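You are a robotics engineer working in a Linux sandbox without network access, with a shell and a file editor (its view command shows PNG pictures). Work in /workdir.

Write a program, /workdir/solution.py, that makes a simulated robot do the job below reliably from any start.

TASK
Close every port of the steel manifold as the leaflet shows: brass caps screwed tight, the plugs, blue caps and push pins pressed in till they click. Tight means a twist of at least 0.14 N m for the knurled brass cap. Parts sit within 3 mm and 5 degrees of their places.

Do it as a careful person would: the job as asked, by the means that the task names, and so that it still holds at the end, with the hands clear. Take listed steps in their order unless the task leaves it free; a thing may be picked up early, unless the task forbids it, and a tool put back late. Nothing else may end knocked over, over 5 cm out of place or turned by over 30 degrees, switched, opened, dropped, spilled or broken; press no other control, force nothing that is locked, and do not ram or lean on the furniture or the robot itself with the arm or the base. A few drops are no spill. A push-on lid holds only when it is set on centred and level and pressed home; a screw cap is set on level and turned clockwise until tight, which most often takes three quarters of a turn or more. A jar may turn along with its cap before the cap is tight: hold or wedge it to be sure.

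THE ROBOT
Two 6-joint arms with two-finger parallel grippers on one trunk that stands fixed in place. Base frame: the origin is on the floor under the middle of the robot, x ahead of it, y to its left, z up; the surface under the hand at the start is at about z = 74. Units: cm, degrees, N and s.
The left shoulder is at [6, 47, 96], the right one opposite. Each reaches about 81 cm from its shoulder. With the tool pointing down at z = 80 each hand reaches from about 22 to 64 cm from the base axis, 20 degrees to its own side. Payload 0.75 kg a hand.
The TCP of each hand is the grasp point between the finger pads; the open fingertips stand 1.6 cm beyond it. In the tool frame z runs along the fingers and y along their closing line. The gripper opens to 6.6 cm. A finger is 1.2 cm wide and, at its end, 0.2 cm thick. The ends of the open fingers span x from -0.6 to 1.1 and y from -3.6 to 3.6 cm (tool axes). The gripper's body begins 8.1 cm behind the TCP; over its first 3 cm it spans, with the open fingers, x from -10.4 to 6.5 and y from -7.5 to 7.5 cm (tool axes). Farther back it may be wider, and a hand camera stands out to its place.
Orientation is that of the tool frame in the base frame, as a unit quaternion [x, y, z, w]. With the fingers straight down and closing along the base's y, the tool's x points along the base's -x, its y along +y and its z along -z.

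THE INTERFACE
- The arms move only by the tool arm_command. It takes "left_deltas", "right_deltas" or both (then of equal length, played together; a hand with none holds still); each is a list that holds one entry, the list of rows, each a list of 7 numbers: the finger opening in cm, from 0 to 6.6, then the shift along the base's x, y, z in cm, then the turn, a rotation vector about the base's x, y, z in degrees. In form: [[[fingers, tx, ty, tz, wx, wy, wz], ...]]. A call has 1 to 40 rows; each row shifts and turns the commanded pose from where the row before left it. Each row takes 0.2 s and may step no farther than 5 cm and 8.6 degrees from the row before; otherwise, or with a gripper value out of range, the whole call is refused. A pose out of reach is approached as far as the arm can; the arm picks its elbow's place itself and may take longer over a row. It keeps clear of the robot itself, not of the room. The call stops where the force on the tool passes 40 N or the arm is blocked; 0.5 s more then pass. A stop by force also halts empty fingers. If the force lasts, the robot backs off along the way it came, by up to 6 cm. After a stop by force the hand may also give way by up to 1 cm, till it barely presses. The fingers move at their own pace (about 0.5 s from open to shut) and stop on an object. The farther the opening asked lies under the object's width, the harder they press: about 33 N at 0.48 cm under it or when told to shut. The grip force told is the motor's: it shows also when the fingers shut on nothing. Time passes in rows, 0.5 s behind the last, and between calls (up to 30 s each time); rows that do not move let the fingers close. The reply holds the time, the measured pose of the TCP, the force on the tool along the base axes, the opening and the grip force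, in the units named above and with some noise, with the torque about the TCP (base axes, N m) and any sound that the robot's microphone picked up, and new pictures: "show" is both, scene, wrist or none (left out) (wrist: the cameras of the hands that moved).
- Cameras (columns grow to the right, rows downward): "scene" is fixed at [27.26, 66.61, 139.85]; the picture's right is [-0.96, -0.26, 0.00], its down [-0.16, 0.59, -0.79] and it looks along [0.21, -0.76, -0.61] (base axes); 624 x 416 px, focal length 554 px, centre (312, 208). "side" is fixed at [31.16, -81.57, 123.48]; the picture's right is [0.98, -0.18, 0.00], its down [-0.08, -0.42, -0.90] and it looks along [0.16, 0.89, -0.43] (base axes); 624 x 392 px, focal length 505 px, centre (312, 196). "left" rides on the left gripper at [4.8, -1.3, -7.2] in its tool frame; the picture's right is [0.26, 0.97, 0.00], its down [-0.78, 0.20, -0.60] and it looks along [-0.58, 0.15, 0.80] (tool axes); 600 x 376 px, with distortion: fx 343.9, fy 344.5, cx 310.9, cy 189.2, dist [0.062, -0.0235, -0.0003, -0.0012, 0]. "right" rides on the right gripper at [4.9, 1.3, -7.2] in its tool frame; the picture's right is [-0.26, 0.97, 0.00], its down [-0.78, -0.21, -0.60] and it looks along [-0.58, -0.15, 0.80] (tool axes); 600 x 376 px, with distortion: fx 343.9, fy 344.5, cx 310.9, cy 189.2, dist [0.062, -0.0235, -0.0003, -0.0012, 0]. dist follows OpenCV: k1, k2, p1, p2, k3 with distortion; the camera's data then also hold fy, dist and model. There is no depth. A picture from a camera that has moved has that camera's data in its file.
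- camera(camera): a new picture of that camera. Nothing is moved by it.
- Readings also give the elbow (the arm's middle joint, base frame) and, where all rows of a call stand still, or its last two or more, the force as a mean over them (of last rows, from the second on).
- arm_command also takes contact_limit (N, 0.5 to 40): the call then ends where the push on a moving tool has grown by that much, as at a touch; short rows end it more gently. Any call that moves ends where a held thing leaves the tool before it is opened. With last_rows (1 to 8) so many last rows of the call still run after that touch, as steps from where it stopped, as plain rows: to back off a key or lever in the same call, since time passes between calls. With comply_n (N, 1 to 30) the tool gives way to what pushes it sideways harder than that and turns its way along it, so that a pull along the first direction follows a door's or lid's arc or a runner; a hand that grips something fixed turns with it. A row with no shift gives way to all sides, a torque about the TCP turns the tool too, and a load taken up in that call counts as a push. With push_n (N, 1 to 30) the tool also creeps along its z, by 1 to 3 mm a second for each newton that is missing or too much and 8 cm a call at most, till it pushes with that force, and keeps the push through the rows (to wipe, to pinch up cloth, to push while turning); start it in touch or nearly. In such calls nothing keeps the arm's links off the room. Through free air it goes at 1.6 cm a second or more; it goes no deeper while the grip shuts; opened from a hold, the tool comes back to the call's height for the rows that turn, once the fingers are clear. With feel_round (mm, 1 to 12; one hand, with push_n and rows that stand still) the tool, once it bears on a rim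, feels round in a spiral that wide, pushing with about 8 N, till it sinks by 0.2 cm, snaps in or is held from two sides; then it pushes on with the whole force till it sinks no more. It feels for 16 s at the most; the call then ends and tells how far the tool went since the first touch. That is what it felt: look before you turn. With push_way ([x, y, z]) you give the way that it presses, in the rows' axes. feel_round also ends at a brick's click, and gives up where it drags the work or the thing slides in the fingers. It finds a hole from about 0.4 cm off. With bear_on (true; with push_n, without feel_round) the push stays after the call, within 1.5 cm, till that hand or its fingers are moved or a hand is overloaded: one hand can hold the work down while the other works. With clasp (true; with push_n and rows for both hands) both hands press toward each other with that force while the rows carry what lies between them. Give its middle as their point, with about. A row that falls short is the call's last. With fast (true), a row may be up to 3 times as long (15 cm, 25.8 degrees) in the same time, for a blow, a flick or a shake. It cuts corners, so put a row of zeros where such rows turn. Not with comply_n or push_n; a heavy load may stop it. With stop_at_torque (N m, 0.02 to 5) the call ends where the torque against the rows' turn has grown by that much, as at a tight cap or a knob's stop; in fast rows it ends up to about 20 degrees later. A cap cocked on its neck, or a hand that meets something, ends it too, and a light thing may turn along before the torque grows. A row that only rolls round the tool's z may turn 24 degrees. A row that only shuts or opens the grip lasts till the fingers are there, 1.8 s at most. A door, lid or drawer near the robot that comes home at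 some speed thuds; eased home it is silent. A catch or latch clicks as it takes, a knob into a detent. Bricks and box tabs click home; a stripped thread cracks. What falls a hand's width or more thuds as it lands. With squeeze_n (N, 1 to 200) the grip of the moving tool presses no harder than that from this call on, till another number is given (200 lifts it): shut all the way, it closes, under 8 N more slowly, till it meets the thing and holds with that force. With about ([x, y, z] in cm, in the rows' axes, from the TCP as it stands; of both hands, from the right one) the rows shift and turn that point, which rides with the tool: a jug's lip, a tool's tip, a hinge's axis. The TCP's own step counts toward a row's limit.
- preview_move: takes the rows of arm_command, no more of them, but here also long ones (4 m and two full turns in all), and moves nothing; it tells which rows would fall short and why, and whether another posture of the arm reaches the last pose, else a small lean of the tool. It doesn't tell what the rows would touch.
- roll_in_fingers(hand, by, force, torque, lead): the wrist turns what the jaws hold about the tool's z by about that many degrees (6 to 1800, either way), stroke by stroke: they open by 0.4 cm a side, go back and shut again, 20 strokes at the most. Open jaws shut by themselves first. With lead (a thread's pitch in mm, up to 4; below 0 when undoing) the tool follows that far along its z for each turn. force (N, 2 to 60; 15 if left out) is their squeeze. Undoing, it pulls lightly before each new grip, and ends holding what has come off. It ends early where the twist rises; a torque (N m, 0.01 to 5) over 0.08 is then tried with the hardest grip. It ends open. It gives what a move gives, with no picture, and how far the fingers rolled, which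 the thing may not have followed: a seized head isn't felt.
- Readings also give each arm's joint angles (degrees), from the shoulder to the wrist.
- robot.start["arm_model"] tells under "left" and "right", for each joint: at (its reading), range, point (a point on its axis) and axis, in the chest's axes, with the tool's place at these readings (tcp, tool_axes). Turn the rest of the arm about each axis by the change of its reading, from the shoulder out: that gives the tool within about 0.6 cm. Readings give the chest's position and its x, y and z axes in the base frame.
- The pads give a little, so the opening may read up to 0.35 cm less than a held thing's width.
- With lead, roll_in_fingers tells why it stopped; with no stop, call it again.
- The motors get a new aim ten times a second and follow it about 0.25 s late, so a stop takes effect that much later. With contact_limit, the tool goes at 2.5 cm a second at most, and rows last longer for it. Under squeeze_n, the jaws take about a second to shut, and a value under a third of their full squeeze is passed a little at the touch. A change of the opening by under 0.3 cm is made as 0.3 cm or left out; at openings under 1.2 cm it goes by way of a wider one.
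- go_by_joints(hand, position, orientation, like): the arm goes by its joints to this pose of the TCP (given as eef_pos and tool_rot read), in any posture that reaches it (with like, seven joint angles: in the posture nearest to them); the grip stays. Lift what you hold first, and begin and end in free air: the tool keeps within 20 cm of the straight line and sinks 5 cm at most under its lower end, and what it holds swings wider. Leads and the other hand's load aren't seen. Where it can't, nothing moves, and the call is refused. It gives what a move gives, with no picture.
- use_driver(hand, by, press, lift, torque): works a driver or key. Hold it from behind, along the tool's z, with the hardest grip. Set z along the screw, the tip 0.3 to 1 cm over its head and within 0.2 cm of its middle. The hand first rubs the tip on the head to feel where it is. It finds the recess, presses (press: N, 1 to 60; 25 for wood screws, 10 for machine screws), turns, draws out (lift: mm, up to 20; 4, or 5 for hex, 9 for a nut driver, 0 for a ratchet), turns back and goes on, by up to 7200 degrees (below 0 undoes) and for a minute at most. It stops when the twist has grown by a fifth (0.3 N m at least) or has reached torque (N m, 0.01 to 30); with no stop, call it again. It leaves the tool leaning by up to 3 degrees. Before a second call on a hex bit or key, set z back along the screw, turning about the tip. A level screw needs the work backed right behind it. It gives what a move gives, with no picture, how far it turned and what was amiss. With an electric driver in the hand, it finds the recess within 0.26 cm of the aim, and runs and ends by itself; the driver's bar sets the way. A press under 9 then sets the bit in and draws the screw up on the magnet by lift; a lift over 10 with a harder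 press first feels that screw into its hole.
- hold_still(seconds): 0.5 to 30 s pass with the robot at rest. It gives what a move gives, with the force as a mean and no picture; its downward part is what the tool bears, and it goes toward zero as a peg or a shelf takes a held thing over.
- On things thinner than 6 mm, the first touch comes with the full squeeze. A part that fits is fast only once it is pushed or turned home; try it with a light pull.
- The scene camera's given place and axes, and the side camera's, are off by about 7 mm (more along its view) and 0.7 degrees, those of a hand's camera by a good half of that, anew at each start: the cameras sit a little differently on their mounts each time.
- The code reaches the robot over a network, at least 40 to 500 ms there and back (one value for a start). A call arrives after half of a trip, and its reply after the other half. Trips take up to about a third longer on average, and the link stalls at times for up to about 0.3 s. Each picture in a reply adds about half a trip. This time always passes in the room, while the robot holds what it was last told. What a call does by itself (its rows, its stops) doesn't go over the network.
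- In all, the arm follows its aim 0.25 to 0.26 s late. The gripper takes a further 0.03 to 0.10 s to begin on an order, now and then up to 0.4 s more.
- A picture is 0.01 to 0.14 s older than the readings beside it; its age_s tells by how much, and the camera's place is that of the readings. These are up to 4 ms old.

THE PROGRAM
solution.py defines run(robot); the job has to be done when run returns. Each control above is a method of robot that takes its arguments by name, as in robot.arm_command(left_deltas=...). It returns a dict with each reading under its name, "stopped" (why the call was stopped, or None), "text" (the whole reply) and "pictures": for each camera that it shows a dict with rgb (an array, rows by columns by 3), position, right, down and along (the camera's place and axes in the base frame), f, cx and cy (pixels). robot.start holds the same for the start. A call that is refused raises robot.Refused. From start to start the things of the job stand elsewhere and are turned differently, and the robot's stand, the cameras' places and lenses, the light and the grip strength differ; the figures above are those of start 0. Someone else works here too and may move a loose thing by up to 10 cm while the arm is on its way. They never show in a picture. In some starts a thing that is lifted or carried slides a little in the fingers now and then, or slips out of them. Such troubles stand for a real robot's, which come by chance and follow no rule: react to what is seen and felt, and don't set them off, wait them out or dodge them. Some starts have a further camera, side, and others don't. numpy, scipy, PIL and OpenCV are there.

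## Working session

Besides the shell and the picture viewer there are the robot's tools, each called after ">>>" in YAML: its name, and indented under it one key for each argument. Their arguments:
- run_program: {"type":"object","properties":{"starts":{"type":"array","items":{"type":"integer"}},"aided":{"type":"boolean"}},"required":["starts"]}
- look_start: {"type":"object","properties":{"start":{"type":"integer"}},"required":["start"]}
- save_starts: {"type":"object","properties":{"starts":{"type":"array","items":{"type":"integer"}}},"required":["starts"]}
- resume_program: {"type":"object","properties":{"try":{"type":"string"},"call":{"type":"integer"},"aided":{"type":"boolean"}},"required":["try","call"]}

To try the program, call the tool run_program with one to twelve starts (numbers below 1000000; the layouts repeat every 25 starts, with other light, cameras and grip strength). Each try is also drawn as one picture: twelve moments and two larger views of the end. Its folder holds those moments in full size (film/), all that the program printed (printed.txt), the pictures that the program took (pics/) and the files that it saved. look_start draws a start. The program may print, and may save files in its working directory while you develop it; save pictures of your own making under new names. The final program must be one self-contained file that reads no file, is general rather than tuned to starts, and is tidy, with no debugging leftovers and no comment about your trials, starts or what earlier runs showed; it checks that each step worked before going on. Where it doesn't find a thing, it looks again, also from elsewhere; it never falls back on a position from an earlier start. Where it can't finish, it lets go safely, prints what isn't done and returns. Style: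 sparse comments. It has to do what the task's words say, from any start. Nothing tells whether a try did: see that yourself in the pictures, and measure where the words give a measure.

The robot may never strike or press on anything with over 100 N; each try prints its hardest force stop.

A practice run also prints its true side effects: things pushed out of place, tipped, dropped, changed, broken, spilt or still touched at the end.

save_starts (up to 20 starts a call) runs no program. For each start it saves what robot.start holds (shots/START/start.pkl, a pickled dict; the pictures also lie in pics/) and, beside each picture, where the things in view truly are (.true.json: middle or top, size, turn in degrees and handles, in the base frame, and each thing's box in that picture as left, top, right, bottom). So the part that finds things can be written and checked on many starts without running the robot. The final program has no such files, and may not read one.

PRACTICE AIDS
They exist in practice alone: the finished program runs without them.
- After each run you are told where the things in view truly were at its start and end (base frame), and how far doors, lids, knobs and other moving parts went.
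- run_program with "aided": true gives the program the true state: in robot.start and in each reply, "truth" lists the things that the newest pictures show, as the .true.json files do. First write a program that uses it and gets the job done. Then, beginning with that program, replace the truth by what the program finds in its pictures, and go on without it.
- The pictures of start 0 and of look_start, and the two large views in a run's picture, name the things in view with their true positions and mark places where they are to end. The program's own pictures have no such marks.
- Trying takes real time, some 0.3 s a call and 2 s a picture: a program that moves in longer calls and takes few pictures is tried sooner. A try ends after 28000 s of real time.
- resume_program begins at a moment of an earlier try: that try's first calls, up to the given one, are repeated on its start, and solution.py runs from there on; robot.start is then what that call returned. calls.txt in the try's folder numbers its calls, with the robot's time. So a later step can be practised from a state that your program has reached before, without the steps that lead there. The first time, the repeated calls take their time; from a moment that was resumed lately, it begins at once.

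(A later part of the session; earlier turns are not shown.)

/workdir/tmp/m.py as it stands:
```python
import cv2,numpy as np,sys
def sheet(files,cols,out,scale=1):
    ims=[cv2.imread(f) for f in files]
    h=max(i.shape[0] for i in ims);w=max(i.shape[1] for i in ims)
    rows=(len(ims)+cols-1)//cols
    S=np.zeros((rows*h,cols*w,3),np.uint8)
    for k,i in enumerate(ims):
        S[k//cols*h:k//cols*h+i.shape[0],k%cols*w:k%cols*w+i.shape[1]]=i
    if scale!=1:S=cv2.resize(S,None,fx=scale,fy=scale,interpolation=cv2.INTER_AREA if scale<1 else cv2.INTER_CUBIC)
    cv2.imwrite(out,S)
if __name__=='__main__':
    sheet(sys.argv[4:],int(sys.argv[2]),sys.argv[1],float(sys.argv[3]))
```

```bash
cd /workdir; ls runs/003_start0 runs/003_start0/*/; cat runs/003_start0/calls.txt | cut -c1-250; grep -E "GOTO|eef_pos|out of reach|tool_rot|wrist_force" runs/003_start0/printed.txt | cut -c1-200 | head -120; head -c 3000 runs/003_start0/printed.txt
```

```text
runs/003_start0:
calls.txt
film
film.png
log.pkl
pics
printed.txt
solution.py

runs/003_start0/film/:
00_0s.png
01_4s.png
02_10s.png
03_10s.png
04_13s.png
05_14s.png
06_19s.png
07_26s.png
08_29s.png
09_29s.png
10_30s.png
11_32s.png

runs/003_start0/pics/:
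000_left.json
000_left.png
000_right.json
000_right.png
000_scene.json
000_scene.png
000_side.json
000_side.png
002_right.json
002_right.png
002_scene.json
002_scene.png
003_right.json
003_right.png
004_right.json
004_right.png
005_right.json
005_right.png
006_right.json
006_right.png
008_right.json
008_right.png
009_right.json
009_right.png
009_scene.json
009_scene.png
010_right.json
010_right.png
010_scene.json
010_scene.png
011_right.json
011_right.png
012_right.json
012_right.png
012_scene.json
012_scene.png
014_left.json
014_left.png
016_left.json
016_left.png
017_left.json
017_left.png
017_scene.json
017_scene.png
018_left.json
018_left.png
018_scene.json
018_scene.png
019_left.json
019_left.png
1 2.1 s arm_command
2 4.3 s arm_command
3 5.6 s arm_command
4 6.9 s arm_command
5 8.5 s arm_command
6 10.2 s arm_command
7 11.4 s arm_command
8 13.0 s arm_command
9 14.3 s arm_command
10 17.4 s arm_command
11 18.9 s arm_command
12 22.3 s arm_command
13 25.5 s arm_command
14 27.7 s arm_command
15 29.2 s arm_command
16 30.4 s arm_command
17 32.2 s arm_command
['stopped', 'text', 't', 'left_eef_pos', 'left_tool_rot', 'left_wrist_force', 'left_torque', 'left_grip_width', 'left_gripper_force', 'left_joint angles', 'left_elbow', 'right_eef_pos', 'right_tool_ro
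GOTO left [35, 25, 100]
left_eef_pos: [34.99, 24.9, 99.89]
left_tool_rot: [-0.004, 1.0, -0.001, -0.003]
left_wrist_force: [6.4, -5.4, 1.0]
right_eef_pos: [32.66, -13.29, 100.81]
right_tool_rot: [-0.002, 1.0, -0.008, -0.008]
right_wrist_force: [1.7, 2.6, 1.7]
GOTO right [45, -3, 95]
left_eef_pos: [34.98, 24.93, 99.88]
left_tool_rot: [-0.004, 1.0, -0.001, -0.003]
left_wrist_force: [4.8, -6.4, 0.9]
right_eef_pos: [43.76, -3.71, 95.17]
right_tool_rot: [-0.001, 1.0, 0.001, -0.001]
right_wrist_force: [-4.1, -4.3, 0.7]
right hand out of reach, approached as far as the arm can: row 7 (row 7: the arm is stretched; short by 1.3 cm and 0.0 degrees)
GOTO right [52, -1, 90]
left_eef_pos: [34.97, 24.94, 99.88]
left_tool_rot: [-0.003, 1.0, -0.001, -0.003]
left_wrist_force: [5.2, -3.7, 0.5]
right_eef_pos: [43.76, -3.73, 95.05]
right_tool_rot: [-0.001, 1.0, 0.0, -0.002]
right_wrist_force: [-4.9, -4.5, 0.8]
right hand out of reach, approached as far as the arm can: row 1 (row 1: the arm is stretched; short by 2.0 cm and 0.0 degrees)
GOTO right [56, 0, 86]
left_eef_pos: [34.96, 24.95, 99.88]
left_tool_rot: [-0.003, 1.0, -0.001, -0.003]
left_wrist_force: [5.5, -5.1, 1.2]
right_eef_pos: [43.9, -3.7, 94.86]
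right_tool_rot: [-0.001, 1.0, 0.0, -0.002]
right_wrist_force: [-3.3, -3.5, 0.3]
right hand out of reach, approached as far as the arm can: row 1 (row 1: the arm is stretched; short by 2.0 cm and 0.0 degrees)
GOTO right [56, 0, 86]
left_eef_pos: [34.96, 24.94, 99.88]
left_tool_rot: [-0.003, 1.0, -0.001, -0.003]
left_wrist_force: [4.8, -4.4, -0.5]
right_eef_pos: [44.15, -3.71, 93.6]
right_tool_rot: [-0.002, 1.0, -0.005, -0.003]
right_wrist_force: [2.7, 3.6, -2.8]
right hand out of reach, approached as far as the arm can: row 1 (row 1: the arm is stretched; short by 2.0 cm and 0.0 degrees)
GOTO right [56, 0, 86]
left_eef_pos: [34.96, 24.95, 99.88]
left_tool_rot: [-0.003, 1.0, -0.001, -0.003]
left_wrist_force: [5.5, -3.9, -0.1]
right_eef_pos: [44.31, -3.81, 93.16]
right_tool_rot: [-0.002, 1.0, -0.006, -0.004]
right_wrist_force: [0.6, 2.1, -2.1]
right hand out of reach, approached as far as the arm can: row 1 (row 1: the arm is stretched; short by 2.2 cm and 0.0 degrees)
GOTO right [56, -8, 85]
left_eef_pos: [34.95, 24.95, 99.88]
left_tool_rot: [-0.003, 1.0, -0.001, -0.003]
left_wrist_force: [5.0, -4.9, 1.0]
right_eef_pos: [45.27, -4.29, 93.41]
right_tool_rot: [0.0, 1.0, 0.001, 0.0]
right_wrist_force: [2.5, 4.2, -0.1]
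right hand out of reach, approached as far as the arm can: row 1 (row 1: the arm is stretched; short by 1.3 cm and 0.0 degrees)
GOTO right [56, 8, 85]
left_eef_pos: [34.94, 24.97, 99.88]
left_tool_rot: [-0.003, 1.0, -0.001, -0.003]
left_wrist_force: [5.9, -4.0, 1.2]
right_eef_pos: [45.28, -4.32, 93.31]
right_tool_rot: [0.0, 1.0, 0.0, -0.001]
right_wrist_force: [-4.8, -4.1, -0.5]
right hand out of reach, approached as far as the arm can: row 1 (row 1: the arm is stretched; short by 2.2 cm and 0.0 degrees)
GOTO right [60, 0, 95]
left_eef_pos: [34.94, 24.97, 99.88]
left_tool_rot: [-0.003, 1.0, -0.001, -0.003]
left_wrist_force: [4.7, -4.4, 0.0]
right_eef_pos: [45.29, -4.32, 93.32]
right_tool_rot: [0.0, 1.0, 0.001, -0.001]
right_wrist_force: [-5.0, -5.0, -1.2]
right hand out of reach, approached as far as the arm can: row 1 (row 1: the arm is stretched; short by 2.2 cm and 4.0 degrees)
GOTO right [53, -17, 82]
left_eef_pos: [34.94, 25.02, 99.87]
left_tool_rot: [-0.002, 1.0, -0.001, -0.003]
left_wrist_force: [3.9, -3.1, 0.5]
right_eef_pos: [52.77, -17.0, 82.49]
right_tool_rot: [0.001, 1.0, 0.005, 0.001]
right_wrist_force: [4.5, 4.0, 1.9]
GOTO right [66, -10, 85]
left_eef_pos: [34.94, 25.03, 99.87]
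left_tool_rot: [-0.002, 1.0, 0.0, -0.003]
left_wrist_force: [3.5, -3.7, 1.1]
right_eef_pos: [56.75, -14.57, 83.22]
right_tool_rot: [0.0, 1.0, 0.003, 0.001]
right_wrist_force: [-7.0, -5.0, 1.5]
right hand out of reach, approached as far as the arm can: row 3 (row 3: joint 2 at its end (1 is at the shoulder); short by 1.8 cm and 0.0 degrees)
GOTO right [40, -20, 100]
left_eef_pos: [34.93, 25.04, 99.89]
left_tool_rot: [-0.002, 1.0, 0.0, -0.003]
left_wrist_force: [1.5, -1.4, -0.4]
right_eef_pos: [40.56, -20.18, 99.68]
right_tool_rot: [0.0, 1.0, 0.0, -0.002]
right_wrist_force: [9.9, 5.7, 1.5]
GOTO left [48, 23, 80]
left_eef_pos: [47.49, 23.25, 80.04]
left_tool_rot: [0.001, 1.0, 0.0, -0.004]
left_wrist_force: [-8.9, 4.4, 2.6]
right_eef_pos: [40.52, -20.19, 99.69]
right_tool_rot: [0.0, 1.0, -0.001, -0.002]
right_wrist_force: [9.1, 5.2, 0.0]
GOTO left [57, 23, 82]
left_eef_pos: [57.07, 22.85, 81.71]
left_tool_rot: [0.001, 1.0, -0.001, 0.0]
left_wrist_force: [-15.5, 6.3, 1.3]
right_eef_pos: [40.44, -20.22, 99.71]
right_tool_rot: [0.0, 1.0, -0.002, -0.003]
right_wrist_force: [4.7, 2.8, -0.7]
GOTO left [65, 25, 83]
left_eef_pos: [61.81, 24.21, 82.29]
left_tool_rot: [-0.002, 1.0, -0.002, 0.003]
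left_wrist_force: [-10.3, 4.2, 1.6]
left hand out of reach, approached as far as the arm can: row 3 (row 3: joint 2 at its end (1 is at the shoulder); short by 1.3 cm and 0.0 degrees)
right_eef_pos: [40.44, -20.21, 99.73]
right_tool_rot: [0.0, 1.0, -0.002, -0.003]
right_wrist_force: [3.9, 2.1, -0.5]
GOTO left [56, 1, 87]
left_eef_pos: [61.46, 23.21, 82.56]
left_tool_rot: [0.003, 1.0, -0.002, 0.004]
left_wrist_force: [-7.8, 4.1, 1.1]
['stopped', 'text', 't', 'left_eef_pos', 'left_tool_rot', 'left_wrist_force', 'left_torque', 'left_grip_width', 'left_gripper_force', 'left_joint angles', 'left_elbow', 'right_eef_pos', 'right_tool_rot', 'right_wrist_force', 'right_torque', 'right_grip_width', 'right_gripper_force', 'right_joint angles', 'right_elbow', 'chest position', 'chest axes', 'truth', 'pictures', 'arm_model']
[{'name': 'valve face cover', 'centre': [59.1, 23.6, 74.7], 'size': [6.9, 4.7, 1.4], 'yaw': -94.0, 'tilt': 0, 'foot_top_z': [74.0, 75.4]}, {'name': 'large port plug', 'centre': [68.7, -9.1, 75.3], 'size': [3.1, 3.1, 2.6], 'yaw': -77.0, 'tilt': 0, 'foot_top_z': [74.0, 76.5]}, {'name': 'large port plug', 'centre': [68.7, -19.7, 75.3], 'size': [3.1, 3.1, 2.6], 'yaw': -106.0, 'tilt': 0, 'foot_top_z': [74.0, 76.5]}, {'name': 'small port plug', 'centre': [54.7, -17.3, 75.3], 'size': [2.2, 2.2, 2.6], 'yaw': -106.0, 'tilt': 0, 'foot_top_z': [74.0, 76.6]}, {'name': 'small port plug', 'centre': [60.0, -24.0, 75.3], 'size': [2.2, 2.2, 2.6], 'yaw': -63.0, 'tilt': 0, 'foot_top_z': [74.0, 76.6]}, {'name': 'small port plug', 'centre': [58.0, -33.4, 75.3], 'size': [2.2, 2.2, 2.6], 'yaw': -85.0, 'tilt': 0, 'foot_top_z': [74.0, 76.6]}, {'name': 'thread cap', 'centre': [41.6, -13.3, 74.8], 'size': [2.4, 2.4, 1.7], 'yaw': -110.0, 'tilt': 0, 'foot_top_z': [74.0, 75.7]}, {'name': 'thread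 cap', 'centre': [49.0, -28.6, 74.8], 'size': [2.4, 2.4, 1.7], 'yaw': -75.0, 'tilt': 0, 'foot_top_z': [74.0, 75.7]}, {'name': 'knurled brass cap', 'centre': [35.6, 11.0, 74.9], 'size': [2.5, 2.5, 1.8], 'yaw': -79.0, 'tilt': 0, 'foot_top_z': [74.0, 75.8]}, {'name': 'knurled brass cap', 'centre': [48.2, 23.0, 74.9], 'size': [2.5, 2.5, 1.8], 'yaw': -63.0, 'tilt': 0, 'foot_top_z': [74.0, 75.8]}, {'name': 'push pin', 'centre': [67.0, 28.2, 76.2], 'size': [1.4, 1.4, 3.0], 'yaw': -80.0, 'tilt': 0, 'foot_top_z': [74.7, 77.7]}, {'name': 'push pin', 'centre': [67.8, 23.9, 76.2], 'size': [1.4, 1.4, 3.0], 'yaw': -80.0, 'tilt': 0, 'foot_top_z': [74.7, 77.7]}, {'name': 'steel manifold', 'centre': [55.7, 1.0, 77.3], 'size': [24.0, 12.5, 6.7], 'yaw': -90.0, 'tilt': 0, 'foot_top_z': [74.0, 80.7]}]
GOTO left [35, 25, 100]
arm_command t: 2.1
left_eef_pos: [34.99, 24.9, 99.89]
left_tool_rot: [-0.004, 1.0, -0.001, -0.003]
left_wrist_force: [6.4, -5.4, 1.0]
left_mean force: [6.44, -5.58, 1.28]
left_torque: [0.18, 0.02, 0.08]
left_grip_width: 6.61
left_gripper_force: 0.1
left_joint angles: [37.2, 2.3, 0.0, 99.1, 0.3, 78.9, 37.4]
left_elbow: [11.72, 42.7, 125.71]
right_eef_pos: [32.66, -13.29, 100.81]
right_tool_rot: [-0.002, 1.0, -0.008, -0.008]
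right_wrist_force: [1.7, 2.6, 1.7]
right_mean force: [1.28, 1.83, 1.12]
right_torque: [-0.12, 0.03, 0.0]
right_grip_width: 6.61
right_gripper_force: 0.1
right_joint angles: [51.6, 15.0, 0.0, 80.0, 0.2, 86.2, 51.3]
right_elbow: [14.41, -36.41, 123.4]
left joints allow a turn about the tool's z of: [210.0, -130.0]
chest position: [0.01, 0.01, 96.0]
chest axes: [[1.0, 0.0, 0.0], [0.0, 1.0, 
```

View /workdir/runs/003_start0/film.png

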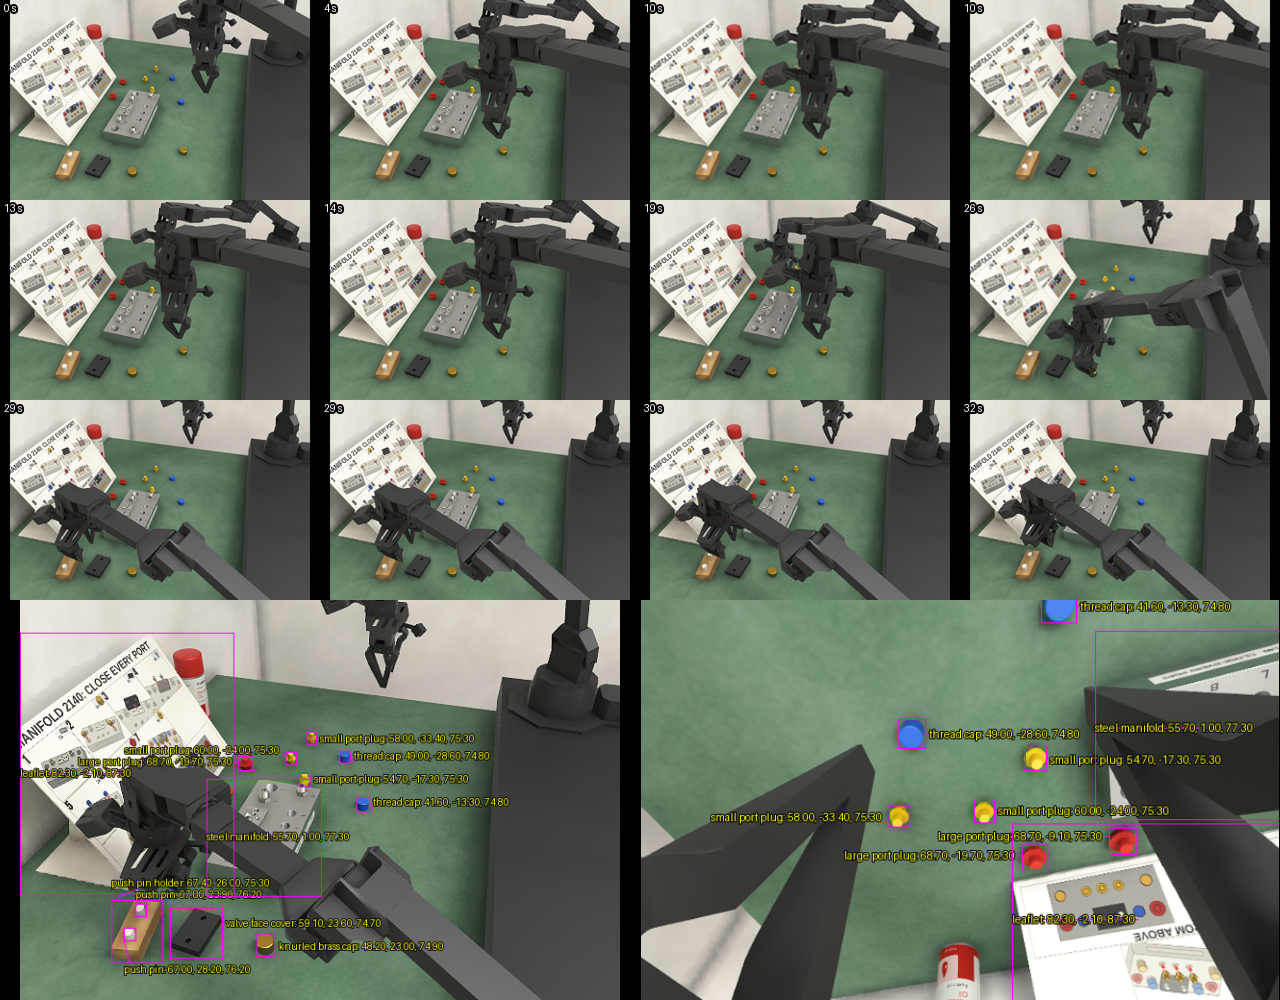

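```bash
cd /workdir; cat > tmp/c.py <<'E'
import pickle,numpy as np
from scipy.spatial.transform import Rotation as Rot
np.set_printoptions(precision=3,suppress=True,linewidth=200)
for s in range(0,40,3):
    st=pickle.load(open(f'shots/{s}/start.pkl','rb'))
    for h in('left','right'):
        p=st[h] if h in st else st['pictures'][h]
        R=Rot.from_quat(st[h+'_tool_rot']).as_matrix();t=np.array(st[h+'_eef_pos'])
        m=st['arm_model'][h];P=np.array(m['point'])
        print(s,h,R.T@(p['position']-t),R.T@p['right'],R.T@p['along'],p['f'],p['fy'],p['cx'],p['cy'],p['dist'],p['rgb'].shape[:2],np.round([np.linalg.norm(P[3]-P[1]),np.linalg.norm(P[5]-P[3]),np.linalg.norm(m['tcp']-P[5])],2)) if h=='left' or s<7 else 0
    print('   ',st['scene']['position'],st['scene']['f'],st['scene']['rgb'].shape,st['side']['position'] if 'side' in st else None,st['arm_model']['left']['point'][1],st['arm_model']['left']['range'][1])
E
python3 tmp/c.py; python3 tmp/m.py tmp/a.png 3 1 runs/003_start0/pics/{005_right,006_right,011_right,014_left,016_left,017_left}.png
python3 -c "
import cv2
a=cv2.imread('shots/0/pics/000_scene.png')[0:210,280:500];b=cv2.imread('shots/6/pics/000_scene.png')[100:310,280:500];c=cv2.imread('shots/0/pics/000_side.png')[0:210,130:350]
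import numpy as np
i=np.hstack([a,b,c]);i=(255*(i/255.)**0.6).astype('uint8');cv2.imwrite('tmp/b.png',cv2.resize(i,None,fx=2.5,fy=2.5,interpolation=cv2.INTER_CUBIC))"
```

```text
0 left [ 4.787 -1.232 -7.294] [0.255 0.967 0.   ] [-0.577  0.152  0.802] 343.9 344.5 310.9 189.2 [ 0.062 -0.024 -0.    -0.001  0.   ] (376, 600) [30.58 30.   19.97]
0 right [ 4.975  1.31  -7.176] [-0.257  0.967 -0.   ] [-0.576 -0.153  0.803] 343.9 344.5 310.9 189.2 [ 0.062 -0.024 -0.    -0.001  0.   ] (376, 600) [30.58 30.   19.97]Traceback (most recent call last):
  File "/workdir/tmp/c.py", line 11, in <module>
    print('   ',st['scene']['position'],st['scene']['f'],st['scene']['rgb'].shape,st['side']['position'] if 'side' in st else None,st['arm_model']['left']['point'][1],st['arm_model']['left']['range'][1])
                ~~^^^^^^^^^
KeyError: 'scene'
```

View /workdir/tmp/a.png

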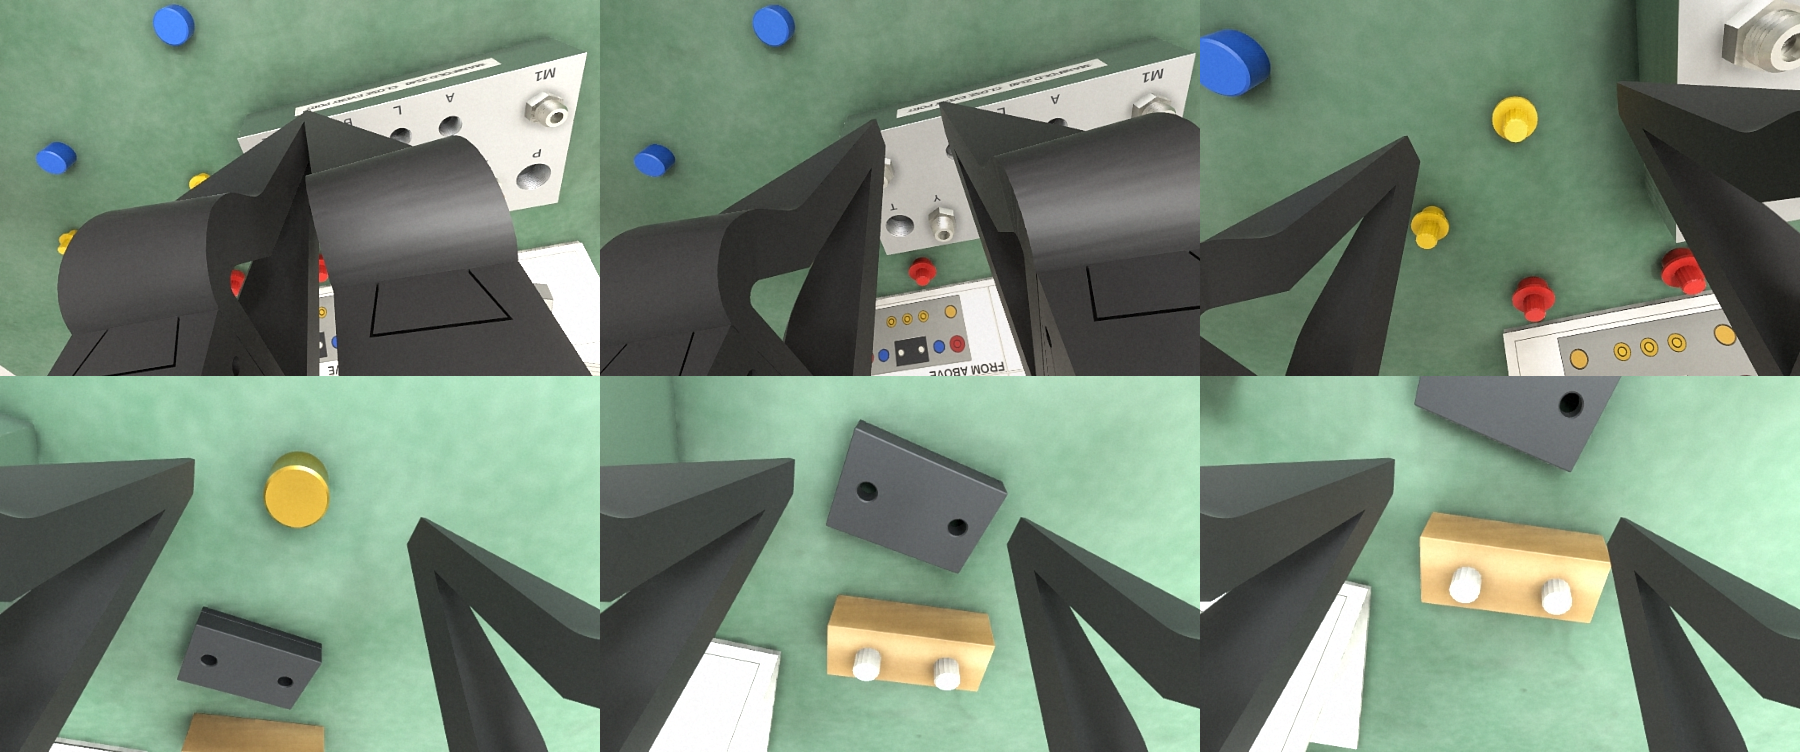

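View /workdir/tmp/b.png

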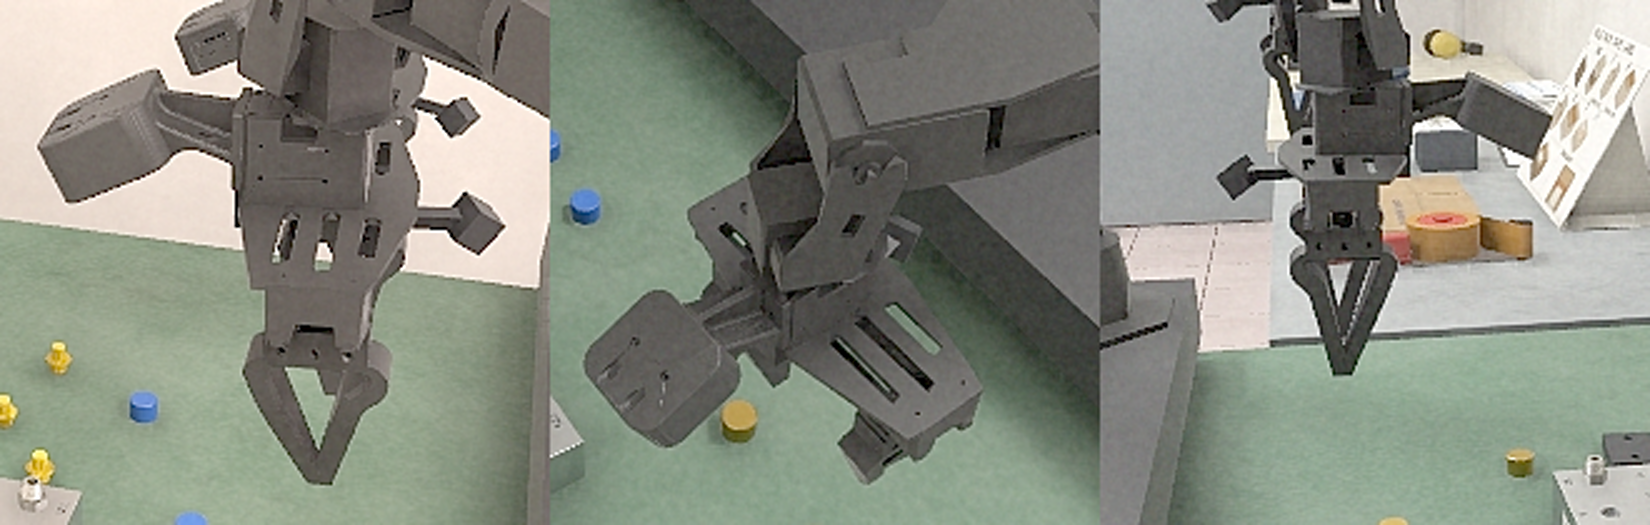

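```bash
cd /workdir; sed -i "s/^    print('   ',st\['scene'\].*/    P=st.get('pictures',st); print('   ',P['scene']['position'],P['scene']['f'],P['scene']['rgb'].shape,P['side']['position'] if 'side' in P else None,st['arm_model']['left']['point'][1],st['arm_model']['left']['range'][1])/" tmp/c.py; python3 tmp/c.py | cut -c1-220; grep -h -o '"name": "leaflet[^}]*' shots/*/pics/*.true.json | head -3;  grep -h -o '"name": "push pin holder[^}]*' shots/*/pics/*.true.json | head -3; cat runs/003_start0/pics/017_left.json; python3 -c "
import pickle
st,L=pickle.load(open('runs/003_start0/log.pkl','rb'))
r=L[-1][2];print({k:v for k,v in r.items() if k not in('pictures','text')}); print(r['pictures']['left'].keys())"
```

```text
0 left [ 4.787 -1.232 -7.294] [0.255 0.967 0.   ] [-0.577  0.152  0.802] 343.9 344.5 310.9 189.2 [ 0.062 -0.024 -0.    -0.001  0.   ] (376, 600) [30.58 30.   19.97]
0 right [ 4.975  1.31  -7.176] [-0.257  0.967 -0.   ] [-0.576 -0.153  0.803] 343.9 344.5 310.9 189.2 [ 0.062 -0.024 -0.    -0.001  0.   ] (376, 600) [30.58 30.   19.97]
    [ 27.26  66.61 139.85] 554.2 (416, 624, 3) [ 31.16 -81.57 123.48] [6.0, 47.0, 0.0] [-104.0, 70.0]
3 left [ 4.795 -1.351 -7.331] [0.258 0.966 0.002] [-0.577  0.153  0.803] 343.9 344.5 310.9 189.2 [ 0.062 -0.024 -0.    -0.001  0.   ] (376, 600) [30.58 30.01 19.97]
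3 right [ 4.804  1.318 -7.257] [-0.255  0.967  0.002] [-0.576 -0.153  0.803] 343.9 344.5 310.9 189.2 [ 0.062 -0.024 -0.    -0.001  0.   ] (376, 600) [30.59 30.   19.97]
    [ 20.5  -44.72 159.33] 571.5 (416, 624, 3) [ 13.04  75.34 114.4 ] [6.0, 47.0, 0.0] [-104.0, 70.0]
6 left [ 4.847 -1.21  -7.304] [ 0.257  0.966 -0.   ] [-0.576  0.154  0.803] 343.9 344.5 310.9 189.2 [ 0.062 -0.024 -0.    -0.001  0.   ] (376, 600) [30.58 30.   19.97]
6 right [ 4.847  1.248 -7.266] [-0.255  0.967  0.   ] [-0.577 -0.153  0.802] 343.9 344.5 310.9 189.2 [ 0.062 -0.024 -0.    -0.001  0.   ] (376, 600) [30.58 30.01 19.98]
    [ 71.94  56.24 154.22] 545.3 (416, 624, 3) [ 32.15  84.43 117.72] [6.0, 47.0, 0.0] [-104.0, 70.0]
9 left [ 4.751 -1.253 -7.319] [0.256 0.967 0.003] [-0.577  0.15   0.803] 343.9 344.5 310.9 189.2 [ 0.062 -0.024 -0.    -0.001  0.   ] (376, 600) [30.59 30.01 19.97]
    [ 79.78 -56.69 147.06] 439.4 (416, 624, 3) [ 16.68  75.67 117.99] [6.0, 47.0, 0.0] [-104.0, 70.0]
12 left [ 4.758 -1.203 -7.308] [0.254 0.967 0.001] [-0.577  0.15   0.803] 343.9 344.5 310.9 189.2 [ 0.062 -0.024 -0.    -0.001  0.   ] (376, 600) [30.59 30.   19.97]
    [ 11.61  93.13 154.48] 571.5 (416, 624, 3) [ 21.58 -81.55 108.36] [6.0, 47.0, 0.0] [-104.0, 70.0]
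15 left [ 4.9   -1.202 -7.332] [0.256 0.967 0.001] [-0.577  0.152  0.802] 343.9 344.5 310.9 189.2 [ 0.062 -0.024 -0.    -0.001  0.   ] (376, 600) [30.58 29.99 19.97]
    [  8.94  94.59 149.54] 571.5 (416, 624, 3) [ 13.64 -78.38 106.86] [6.0, 47.0, 0.0] [-104.0, 70.0]
18 left [ 4.766 -1.297 -7.348] [0.256 0.967 0.001] [-0.577  0.152  0.802] 343.9 344.5 310.9 189.2 [ 0.062 -0.024 -0.    -0.001  0.   ] (376, 600) [30.58 30.   19.97]
    [ 27.68 -60.69 147.44] 496.2 (416, 624, 3) [ 32.74  77.5  125.18] [6.0, 47.0, 0.0] [-104.0, 70.0]
21 left [ 4.754 -1.221 -7.374] [0.256 0.967 0.   ] [-0.576  0.152  0.803] 343.9 344.5 310.9 189.2 [ 0.062 -0.024 -0.    -0.001  0.   ] (376, 600) [30.58 30.   19.97]
    [ 19.07 -67.08 144.28] 571.5 (416, 624, 3) [  5.72  73.9  123.67] [6.0, 47.0, 0.0] [-104.0, 70.0]
24 left [ 4.897 -1.232 -7.283] [0.257 0.967 0.002] [-0.577  0.152  0.803] 343.9 344.5 310.9 189.2 [ 0.062 -0.024 -0.    -0.001  0.   ] (376, 600) [30.59 30.   19.98]
    [ 77.66  45.84 156.95] 471.5 (416, 624, 3) [  8.84  73.91 121.87] [6.0, 47.0, 0.0] [-104.0, 70.0]
27 left [ 4.711 -1.332 -7.268] [0.256 0.967 0.001] [-0.577  0.152  0.802] 343.9 344.5 310.9 189.2 [ 0.062 -0.024 -0.    -0.001  0.   ] (376, 600) [30.59 30.   19.97]
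    [  9.73  34.61 166.9 ] 571.5 (416, 624, 3) [ 17.81  71.08 114.09] [6.0, 47.0, 0.0] [-104.0, 70.0]
30 left [ 4.762 -1.256 -7.323] [0.258 0.966 0.001] [-0.576  0.153  0.803] 343.9 344.5 310.9 189.2 [ 0.062 -0.024 -0.    -0.001  0.   ] (376, 600) [30.58 30.   19.97]
    [ 30.96 -69.38 143.29] 504.2 (416, 624, 3) [ 20.56  71.82 126.9 ] [6.0, 47.0, 0.0] [-104.0, 70.0]
33 left [ 4.84  -1.332 -7.305] [0.256 0.967 0.001] [-0.578  0.152  0.802] 343.9 344.5 310.9 189.2 [ 0.062 -0.024 -0.    -0.001  0.   ] (376, 600) [30.58 30.   19.97]
    [ 26.07 -68.69 139.46] 532.3 (416, 624, 3) [ 13.05  76.63 113.22] [6.0, 47.0, 0.0] [-104.0, 70.0]
36 left [ 4.897 -1.217 -7.301] [0.256 0.967 0.002] [-0.578  0.152  0.802] 343.9 344.5 310.9 189.2 [ 0.062 -0.024 -0.    -0.001  0.   ] (376, 600) [30.58 30.   19.97]
    [  4.15  61.73 191.89] 571.5 (416, 624, 3) [ 16.48  81.77 110.27] [6.0, 47.0, 0.0] [-104.0, 70.0]
39 left [ 4.87  -1.326 -7.343] [0.256 0.967 0.002] [-0.578  0.151  0.802] 343.9 344.5 310.9 189.2 [ 0.062 -0.024 -0.    -0.001  0.   ] (376, 600) [30.59 30.01 19.98]
    [ 21.37 -71.03 136.43] 546.6 (416, 624, 3) [  3.49  72.62 120.9 ] [6.0, 47.0, 0.0] [-104.0, 70.0]
"name": "leaflet", "centre": [81.1, 6.0, 87.3], "size": [42.0, 19.3, 26.5], "yaw": -91.0, "tilt": 0, "foot_top_z": [74.0, 100.5], "box": [-2, 257, 334, 386]
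"name": "leaflet", "centre": [81.1, 6.0, 87.3], "size": [42.0, 19.3, 26.5], "yaw": -91.0, "tilt": 0, "foot_top_z": [74.0, 100.5]
"name": "leaflet", "centre": [81.1, 6.0, 87.3], "size": [42.0, 19.3, 26.5], "yaw": -91.0, "tilt": 0, "foot_top_z": [74.0, 100.5], "box": [26, 0, 297, 251]
"name": "push pin holder", "centre": [66.9, 10.0, 75.3], "size": [9.0, 4.0, 2.6], "yaw": -92.0, "tilt": 0, "foot_top_z": [74.0, 76.6], "box": [158, 224, 237, 261]
"name": "push pin holder", "centre": [66.9, 10.0, 75.3], "size": [9.0, 4.0, 2.6], "yaw": -92.0, "tilt": 0, "foot_top_z": [74.0, 76.6]
"name": "push pin holder", "centre": [66.9, 10.0, 75.3], "size": [9.0, 4.0, 2.6], "yaw": -92.0, "tilt": 0, "foot_top_z": [74.0, 76.6], "box": [298, 181, 340, 217]
{"position": [57.02, 22.94, 89.58], "right": [-0.2585, 0.966, -0.0055], "down": [0.7718, 0.2099, 0.6002], "along": [0.5809, 0.1509, -0.7999], "f": 343.9, "cx": 310.9, "cy": 189.2, "fy": 344.5, "dist": [0.062, -0.0235, -0.0003, -0.0012, 0], "model": "radial", "age_s": 0.038}{'stopped': None, 't': 32.2, 'left_eef_pos': [61.2, 22.38, 82.73], 'left_tool_rot': [0.0, 1.0, -0.002, 0.006], 'left_wrist_force': [-1.0, 0.6, 1.2], 'left_torque': [0.1, -0.04, -0.03], 'left_grip_width': 0.0, 'left_gripper_force': 24.9, 'left_joint angles': [24.1, 71.1, 0.0, 13.8, -0.1, 94.4, 24.1], 'left_elbow': [33.69, 34.59, 100.1], 'left hand out of reach, approached as far as the arm can': 'row 1 (row 1: joint 2 at its end (1 is at the shoulder); short by 1.3 cm and 0.0 degrees)', 'right_eef_pos': [40.42, -20.21, 99.75], 'right_tool_rot': [0.0, 1.0, -0.002, -0.003], 'right_wrist_force': [4.2, 2.7, -0.3], 'right_torque': [0.08, -0.07, 0.05], 'right_grip_width': 6.61, 'right_gripper_force': 0.1, 'right_joint angles': [37.9, 15.9, 0.0, 80.8, 0.1, 83.7, 37.8], 'right_elbow':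 [17.01, -38.4, 123.21], "left joints allow a turn about the tool's z of": [200.0, -150.0], 'chest position': [0.01, 0.01, 96.0], 'chest axes': [[1.0, 0.0, 0.0], [0.0, 1.0, 0.0], [0.0, 0.0, 1.0]], 'truth': [{'name': 'valve face cover', 'centre': [59.1, 23.6, 74.7], 'size': [6.9, 4.7, 1.4], 'yaw': -94.0, 'tilt': 0, 'foot_top_z': [74.0, 75.4]}, {'name': 'large port plug', 'centre': [68.7, -9.1, 75.3], 'size': [3.1, 3.1, 2.6], 'yaw': -77.0, 'tilt': 0, 'foot_top_z': [74.0, 76.5]}, {'name': 'large port plug', 'centre': [68.7, -19.7, 75.3], 'size': [3.1, 3.1, 2.6], 'yaw': -106.0, 'tilt': 0, 'foot_top_z': [74.0, 76.5]}, {'name': 'small port plug', 'centre': [54.7, -17.3, 75.3], 'size': [2.2, 2.2, 2.6], 'yaw': -106.0, 'tilt': 0, 'foot_top_z': [74.0, 76.6]}, {'name': 'small port plug', 'centre': [60.0, -24.0, 75.3], 'size': [2.2, 2.2, 2.6], 'yaw': -63.0, 'tilt': 0, 'foot_top_z': [74.0, 76.6]}, {'name': 'small port plug', 'centre': [58.0, -33.4, 75.3], 'size': [2.2, 2.2, 2.6], 'yaw': -85.0, 'tilt': 0, 'foot_top_z': [74.0, 76.6]}, {'name': 'thread cap', 'centre': [41.6, -13.3, 74.8], 'size': [2.4, 2.4, 1.7], 'yaw': -110.0, 'tilt': 0, 'foot_top_z': [74.0, 75.7]}, {'name': 'thread cap', 'centre': [49.0, -28.6, 74.8], 'size': [2.4, 2.4, 1.7], 'yaw': -75.0, 'tilt': 0, 'foot_top_z': [74.0, 75.7]}, {'name': 'knurled brass cap', 'centre': [35.6, 11.0, 74.9], 'size': [2.5, 2.5, 1.8], 'yaw': -79.0, 'tilt': 0, 'foot_top_z': [74.0, 75.8]}, {'name': 'knurled brass cap', 'centre': [48.2, 23.0, 74.9], 'size': [2.5, 2.5, 1.8], 'yaw': -63.0, 'tilt': 0, 'foot_top_z': [74.0, 75.8]}, {'name': 'push pin', 'centre': [67.0, 28.2, 76.2], 'size': [1.4, 1.4, 3.0], 'yaw': -80.0, 'tilt': 0, 'foot_top_z': [74.7, 77.7]}, {'name': 'push pin', 'centre': [67.8, 23.9, 76.2], 'size': [1.4, 1.4, 3.0], 'yaw': -80.0,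 'tilt': 0, 'foot_top_z': [74.7, 77.7]}, {'name': 'push pin holder', 'centre': [67.4, 26.0, 75.3], 'size': [9.0, 4.0, 2.6], 'yaw': -80.0, 'tilt': 0, 'foot_top_z': [74.0, 76.6]}, {'name': 'steel manifold', 'centre': [55.7, 1.0, 77.3], 'size': [24.0, 12.5, 6.7], 'yaw': -90.0, 'tilt': 0, 'foot_top_z': [74.0, 80.7]}, {'name': 'leaflet', 'centre': [82.3, -2.1, 87.3], 'size': [42.0, 19.3, 26.5], 'yaw': -88.0, 'tilt': 0, 'foot_top_z': [74.0, 100.5]}]}
dict_keys(['position', 'right', 'down', 'along', 'f', 'cx', 'cy', 'fy', 'dist', 'model', 'age_s', 'rgb'])
```

```bash
mkdir -p /workdir/dev; cd /workdir/dev; cat > kin.py <<'E'
import numpy as np
from scipy.spatial.transform import Rotation as Rot
SH={'left':np.array([6,47,96.]),'right':np.array([6,-47,96.])}
def rz(a): return Rot.from_euler('z',a,degrees=True).as_matrix()
def ry(a): return Rot.from_euler('y',a,degrees=True).as_matrix()
DOWN=np.diag([-1.,1,-1])
def lean(az,tilt): return rz(az)@ry(-tilt)@DOWN
def radial(h,p):
    d=np.array(p[:2])-SH[h][:2]; return np.degrees(np.arctan2(d[1],d[0]))
def ik(h,p,R):
    w=np.array(p)-19.97*R[:,2]-SH[h]
    r=np.hypot(w[0],w[1]);d=np.hypot(r,w[2])
    a,b=30.58,30.0
    if d>a+b: return None
    up=np.degrees(np.arctan2(w[2],r)+np.arccos((a*a+d*d-b*b)/(2*a*d)))
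    bend=180-np.degrees(np.arccos((a*a+b*b-d*d)/(2*a*b)))
    q2=90-up-11.23; el=up-bend; q4=90-el-q2
    az=np.degrees(np.arctan2(w[1],w[0]))
    F=rz(az)@ry(-el)
    z=F.T@R[:,2]
    q6=np.degrees(np.arccos(z[0]));q5=np.degrees(np.arctan2(z[1],-z[2]))
    return az,q2,q4,q5,q6
if __name__=='__main__':
    for z in (76,78,81,84,88,94):
        out=[]
        for t in (0,10,20,25,30,35,40,45,50,55):
            best=[0,0]
            for r in np.arange(40,80,.1):
                q=ik('right',[6+r,-47,z],lean(0,t))
                if q and q[1]<70 and q[2]>12:best[0]=r
                if q and q[1]<66 and q[2]>20:best[1]=r
            out.append(f'{t}:{best[0]:.1f}/{best[1]:.1f}')
        print(z,' '.join(out))
    print(ik('left',[61.46,23.21,82.56],DOWN))
E
python3 kin.py
```

```text
76 0:59.8/59.0 10:63.2/62.4 20:66.4/65.5 25:67.9/66.9 30:69.2/68.2 35:70.5/69.4 40:71.5/70.3 45:72.4/71.1 50:73.0/71.6 55:73.5/71.9
78 0:60.1/59.4 10:63.5/62.8 20:66.7/66.0 25:68.3/67.5 30:69.7/68.8 35:71.0/70.0 40:72.1/71.1 45:73.1/71.9 50:73.8/72.6 55:74.4/73.0
81 0:60.2/59.7 10:63.6/63.2 20:67.0/66.5 25:68.6/68.0 30:70.1/69.4 35:71.4/70.7 40:72.7/71.9 45:73.8/72.9 50:74.7/73.7 55:75.4/74.3
84 0:60.0/59.7 10:63.5/63.2 20:66.9/66.6 25:68.6/68.2 30:70.2/69.7 35:71.6/71.1 40:73.0/72.4 45:74.2/73.5 50:75.2/74.5 55:76.1/75.2
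88 0:59.3/59.2 10:62.9/62.7 20:66.4/66.2 25:68.1/67.9 30:69.8/69.6 35:71.4/71.2 40:72.9/72.6 45:74.3/73.9 50:75.5/75.0 55:76.5/75.9
94 0:57.8/57.6 10:61.4/61.2 20:65.0/64.8 25:66.8/66.6 30:68.6/68.4 35:70.3/70.1 40:71.9/71.7 45:73.4/73.2 50:74.8/74.7 55:76.1/76.0
None
```

```bash
cd /workdir/dev; cat > base.py <<'E'
import pickle
LOG=[]
class Bot:
    def __init__(s,robot):
        s.robot=robot; s.cur=dict(robot.start); s.start=dict(robot.start)
        s.cmd={h:s.pose(h) for h in SH}; s.w={h:6.6 for h in SH}
    def pose(s,h): return np.array(s.cur[h+'_eef_pos']),Rot.from_quat(s.cur[h+'_tool_rot']).as_matrix()
    def call(s,name,tag='',**kw):
        r=getattr(s.robot,name)(**kw); s.cur.update(r); LOG.append((name,tag,kw,r,dict(s.cmd))); return r
    def goto(s,h,p,R=None,w=None,step=2.5,still=2,tag='',**kw):
        p0,R0=s.cmd[h]; R=R0 if R is None else R
        if w is not None: s.w[h]=w
        w=s.w[h]
        d=np.array(p)-p0; rv=Rot.from_matrix(R@R0.T).as_rotvec(degrees=True)
        n=int(max(np.linalg.norm(d)/step,np.linalg.norm(rv)/6))+1
        rows=[[w,*(d/n),*(rv/n)]]*n+[[w,0,0,0,0,0,0]]*still
        s.cmd[h]=(np.array(p,float),R)
        r=s.call('arm_command',tag,**{h+'_deltas':[rows]},**kw)
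        pm,Rm=s.pose(h)
        print(len(LOG),tag,h[0],np.round(p,2),'err',np.round(pm-p,2),np.round(Rot.from_matrix(Rm@R.T).as_rotvec(degrees=True),1),'F',r[h+'_wrist_force'],'w',r[h+'_grip_width'],r['stopped'] or '',*[v for k,v in r.items() if 'reach' in k or 'sound' in k])
        return r
    def save(s): pickle.dump((s.start,LOG),open('log.pkl','wb'))
E
cat > e1.py <<'E'
def run(robot):
    b=Bot(robot)
    try:
        for h,sg in(('left',1),('right',-1)):
            o='right' if h=='left' else 'left'
            b.goto(o,[30,-sg*30,98],lean(sg*30,0))
            def at(p,t,daz=0,**kw): return b.goto(h,p,lean(radial(h,p)+daz,t),**kw)
            at([42,sg*10,96],0,show='wrist')
            at([45,sg*8,90],0,show='wrist')
            for w in (5,4,3,2,1.3,0,6.6): at([45,sg*8,90],0,w=w,still=4,show='wrist')
            at([48,sg*4,92],15,show='wrist')
            at([50,sg*2,88],15,sg*20,show='wrist')
            at([52,sg*2,90],25,show='wrist')
            at([54,1+sg*9,84.5],10,show='wrist')
            at([52.5,1+sg*3,84],25,show='wrist')
            at([52.5,1+sg*3,84],25,sg*30,show='wrist')
            at([56,1+sg*3,86],35,show='wrist')
            at([58.7,1+sg*5,84.5],35,show='wrist')
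            at([58.7,1,85],45,show='both')
            at([58.7,1,83],45,show='wrist')
            at([58.7,1,83],45,sg*20,show='wrist')
            at([52.5,1,83],45,sg*20,show='wrist')
            at([46,1,80],45,sg*40,show='wrist')
            at([52.5,1+sg*9,85],25,show='wrist')
            at([58.7,1+sg*9,83],25,show='wrist')
            for k in range(6): at([58.7-.1*(k+1),1+sg*9,83],25,show='wrist')
            for k in range(4): at([58.1,1+sg*9+.1*(k+1),83],25,show='wrist')
            at([45,sg*12,96],10,show='wrist')
    finally: b.save()
E
cat kin.py | sed '/^if __name__/,$d' > k_.py; cat k_.py base.py e1.py > ../solution.py
```

```text
(no output)
```

>>> run_program:
  starts: [0]
  aided: true

```text
start 0: the program ran to its end; ended at 144 s after 72 calls; force stops 0; side effects: none; picture: runs/004_start0/film.png
truly, at the start (base frame, cm): valve face cover middle [59.1, 23.6, 74.7], turned -94.0 degrees; large port plug middle [68.7, -9.1, 75.3], turned -77.0 degrees; large port plug middle [68.7, -19.7, 75.3], turned -106.0 degrees; small port plug middle [54.7, -17.3, 75.3], turned -106.0 degrees; small port plug middle [60.0, -24.0, 75.3], turned -63.0 degrees; small port plug middle [58.0, -33.4, 75.3], turned -85.0 degrees; thread cap middle [41.6, -13.3, 74.8], turned -110.0 degrees; thread cap middle [49.0, -28.6, 74.8], turned -75.0 degrees; knurled brass cap middle [35.6, 11.0, 74.9], turned -79.0 degrees; knurled brass cap middle [48.2, 23.0, 74.9], turned -63.0 degrees; push pin middle [67.0, 28.2, 76.2], turned -80.0 degrees; push pin middle [67.8, 23.9, 76.2], turned -80.0 degrees; steel manifold middle [55.7, 1.0, 77.3], turned -90.0 degrees
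truly, at the end (base frame, cm): valve face cover middle [59.1, 23.6, 74.7], turned -94.0 degrees; large port plug middle [68.7, -9.1, 75.3], turned -77.0 degrees; large port plug middle [68.7, -19.7, 75.3], turned -106.0 degrees; small port plug middle [54.7, -17.3, 75.3], turned -106.0 degrees; small port plug middle [60.0, -24.0, 75.3], turned -63.0 degrees; small port plug middle [58.0, -33.4, 75.3], turned -85.0 degrees; thread cap middle [41.6, -13.3, 74.8], turned -110.0 degrees; thread cap middle [49.0, -28.6, 74.8], turned -75.0 degrees; knurled brass cap middle [35.6, 11.0, 74.9], turned -79.0 degrees; knurled brass cap middle [48.2, 23.0, 74.9], turned -63.0 degrees; push pin middle [67.0, 28.2, 76.2], turned -80.0 degrees; push pin middle [67.8, 23.9, 76.2], turned -80.0 degrees; steel manifold middle [55.7, 1.0, 77.3], turned -90.0 degrees; leaflet middle [82.3, -2.1, 87.3], turned -88.0 degrees; push pin holder middle [67.4, 26.0, 75.3], turned -80.0 degrees
 [45 -8 90] err [-0.27 -0.04 -0.15] [0.1 1.2 0.3] F [-11.3, -10.9, -1.8] w 0.0 
46  r [45 -8 90] err [-0.31 -0.09 -0.14] [-0.1  1.3  0.2] F [-1.3, -2.0, 0.3] w 6.61 
47  r [48 -4 92] err [-0.02 -0.44 -1.24] [-0.7  2.  -0.2] F [-2.3, -3.3, -2.2] w 6.61 
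48  r [50 -2 88] err [ 0.   -0.42 -0.39] [-0.   1.   0.5] F [-12.5, -14.9, -1.1] w 6.61 
49  r [52 -2 90] err [-0.35 -0.04 -1.78] [-0.6  2.2  0.4] F [12.1, 13.8, -1.2] w 6.61 
50  r [54.  -8.  84.5] err [-0.39 -0.1  -0.4 ] [0.5 1.2 0.6] F [-15.6, -11.3, -0.5] w 6.61 
51  r [52.5 -2.  84. ] err [-0.27 -0.41 -1.8 ] [-0.7  2.1  0.3] F [13.5, 11.7, -3.1] w 6.61 
52  r [52.5 -2.  84. ] err [-0.06 -0.52 -0.51] [0.  0.7 0.3] F [-10.9, -13.4, 1.3] w 6.61 
53  r [56 -2 86] err [-0.44 -0.07 -2.05] [-0.5  2.   0.5] F [12.8, 12.5, -2.8] w 6.61 
54  r [58.7 -4.  84.5] err [-0.35 -0.16 -0.66] [-0.   1.2  0.8] F [-13.2, -8.8, 0.8] w 6.61 
55  r [58.7  1.  85. ] err [-0.11 -0.47 -0.82] [-0.   1.6  0.5] F [-12.1, -10.2, 3.5] w 6.61 
56  r [58.7  1.  83. ] err [ 0.07 -0.27 -0.17] [0.6 0.9 0.5] F [1.7, 1.9, 3.6] w 6.61 
57  r [58.7  1.  83. ] err [-0.1  -0.47 -0.76] [-0.1  0.7  0.8] F [-5.7, -6.7, 1.6] w 6.61 
58  r [52.5  1.  83. ] err [-0.29 -0.55 -1.9 ] [-1.2  1.1  0.5] F [9.7, 11.6, -5.3] w 6.61 
59  r [46  1 80] err [-0.31  0.08 -0.04] [ 0.1 -0.3  1.4] F [2.2, 4.2, 0.9] w 6.61 
60  r [52.5 -8.  85. ] err [-0.43 -0.7  -1.78] [-0.6  2.1 -0.1] F [-0.8, 0.8, -3.6] w 6.61 
61  r [58.7 -8.  83. ] err [-0.61 -0.01 -0.57] [0.3 1.4 0.7] F [-13.6, -9.0, 0.3] w 6.61 
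62  r [58.6 -8.  83. ] err [-0.49  0.   -0.55] [0.3 1.2 0.6] F [-13.1, -8.9, 1.0] w 6.61 
63  r [58.5 -8.  83. ] err [-0.34  0.   -0.55] [0.4 1.1 0.6] F [5.0, 4.6, 1.4] w 6.61 
64  r [58.4 -8.  83. ] err [-0.31 -0.06 -0.71] [0.3 1.2 0.5] F [7.5, 5.2, 0.4] w 6.61 
65  r [58.3 -8.  83. ] err [-0.28 -0.12 -0.91] [0.2 1.3 0.4] F [6.9, 5.3, 0.4] w 6.61 
66  r [58.2 -8.  83. ] err [-0.29 -0.19 -1.16] [0.  1.5 0.4] F [10.3, 7.8, -1.1] w 6.61 
67  r [58.1 -8.  83. ] err [-0.35 -0.31 -1.48] [-0.2  1.7  0.3] F [12.3, 9.4, -1.4] w 6.61 
68  r [58.1 -7.9 83. ] err [-0.34 -0.42 -1.46] [-0.3  1.7  0.2] F [3.1, 2.4, -2.0] w 6.61 
69  r [58.1 -7.8 83. ] err [-0.35 -0.51 -1.44] [-0.3  1.7  0.1] F [3.5, 1.1, -1.9] w 6.61 
70  r [58.1 -7.7 83. ] err [-0.31 -0.49 -1.16] [0.  1.9 0. ] F [-6.5, -4.8, 0.6] w 6.61 
71  r [58.1 -7.6 83. ] err [-0.33 -0.58 -1.15] [-0.   2.   0.1] F [-7.6, -5.7, -1.3] w 6.61 
72  r [ 45 -12  96] err [ 0.16 -0.2  -1.07] [-0.2  1.7 -0.1] F [9.6, 7.6, -1.1] w 6.61
```

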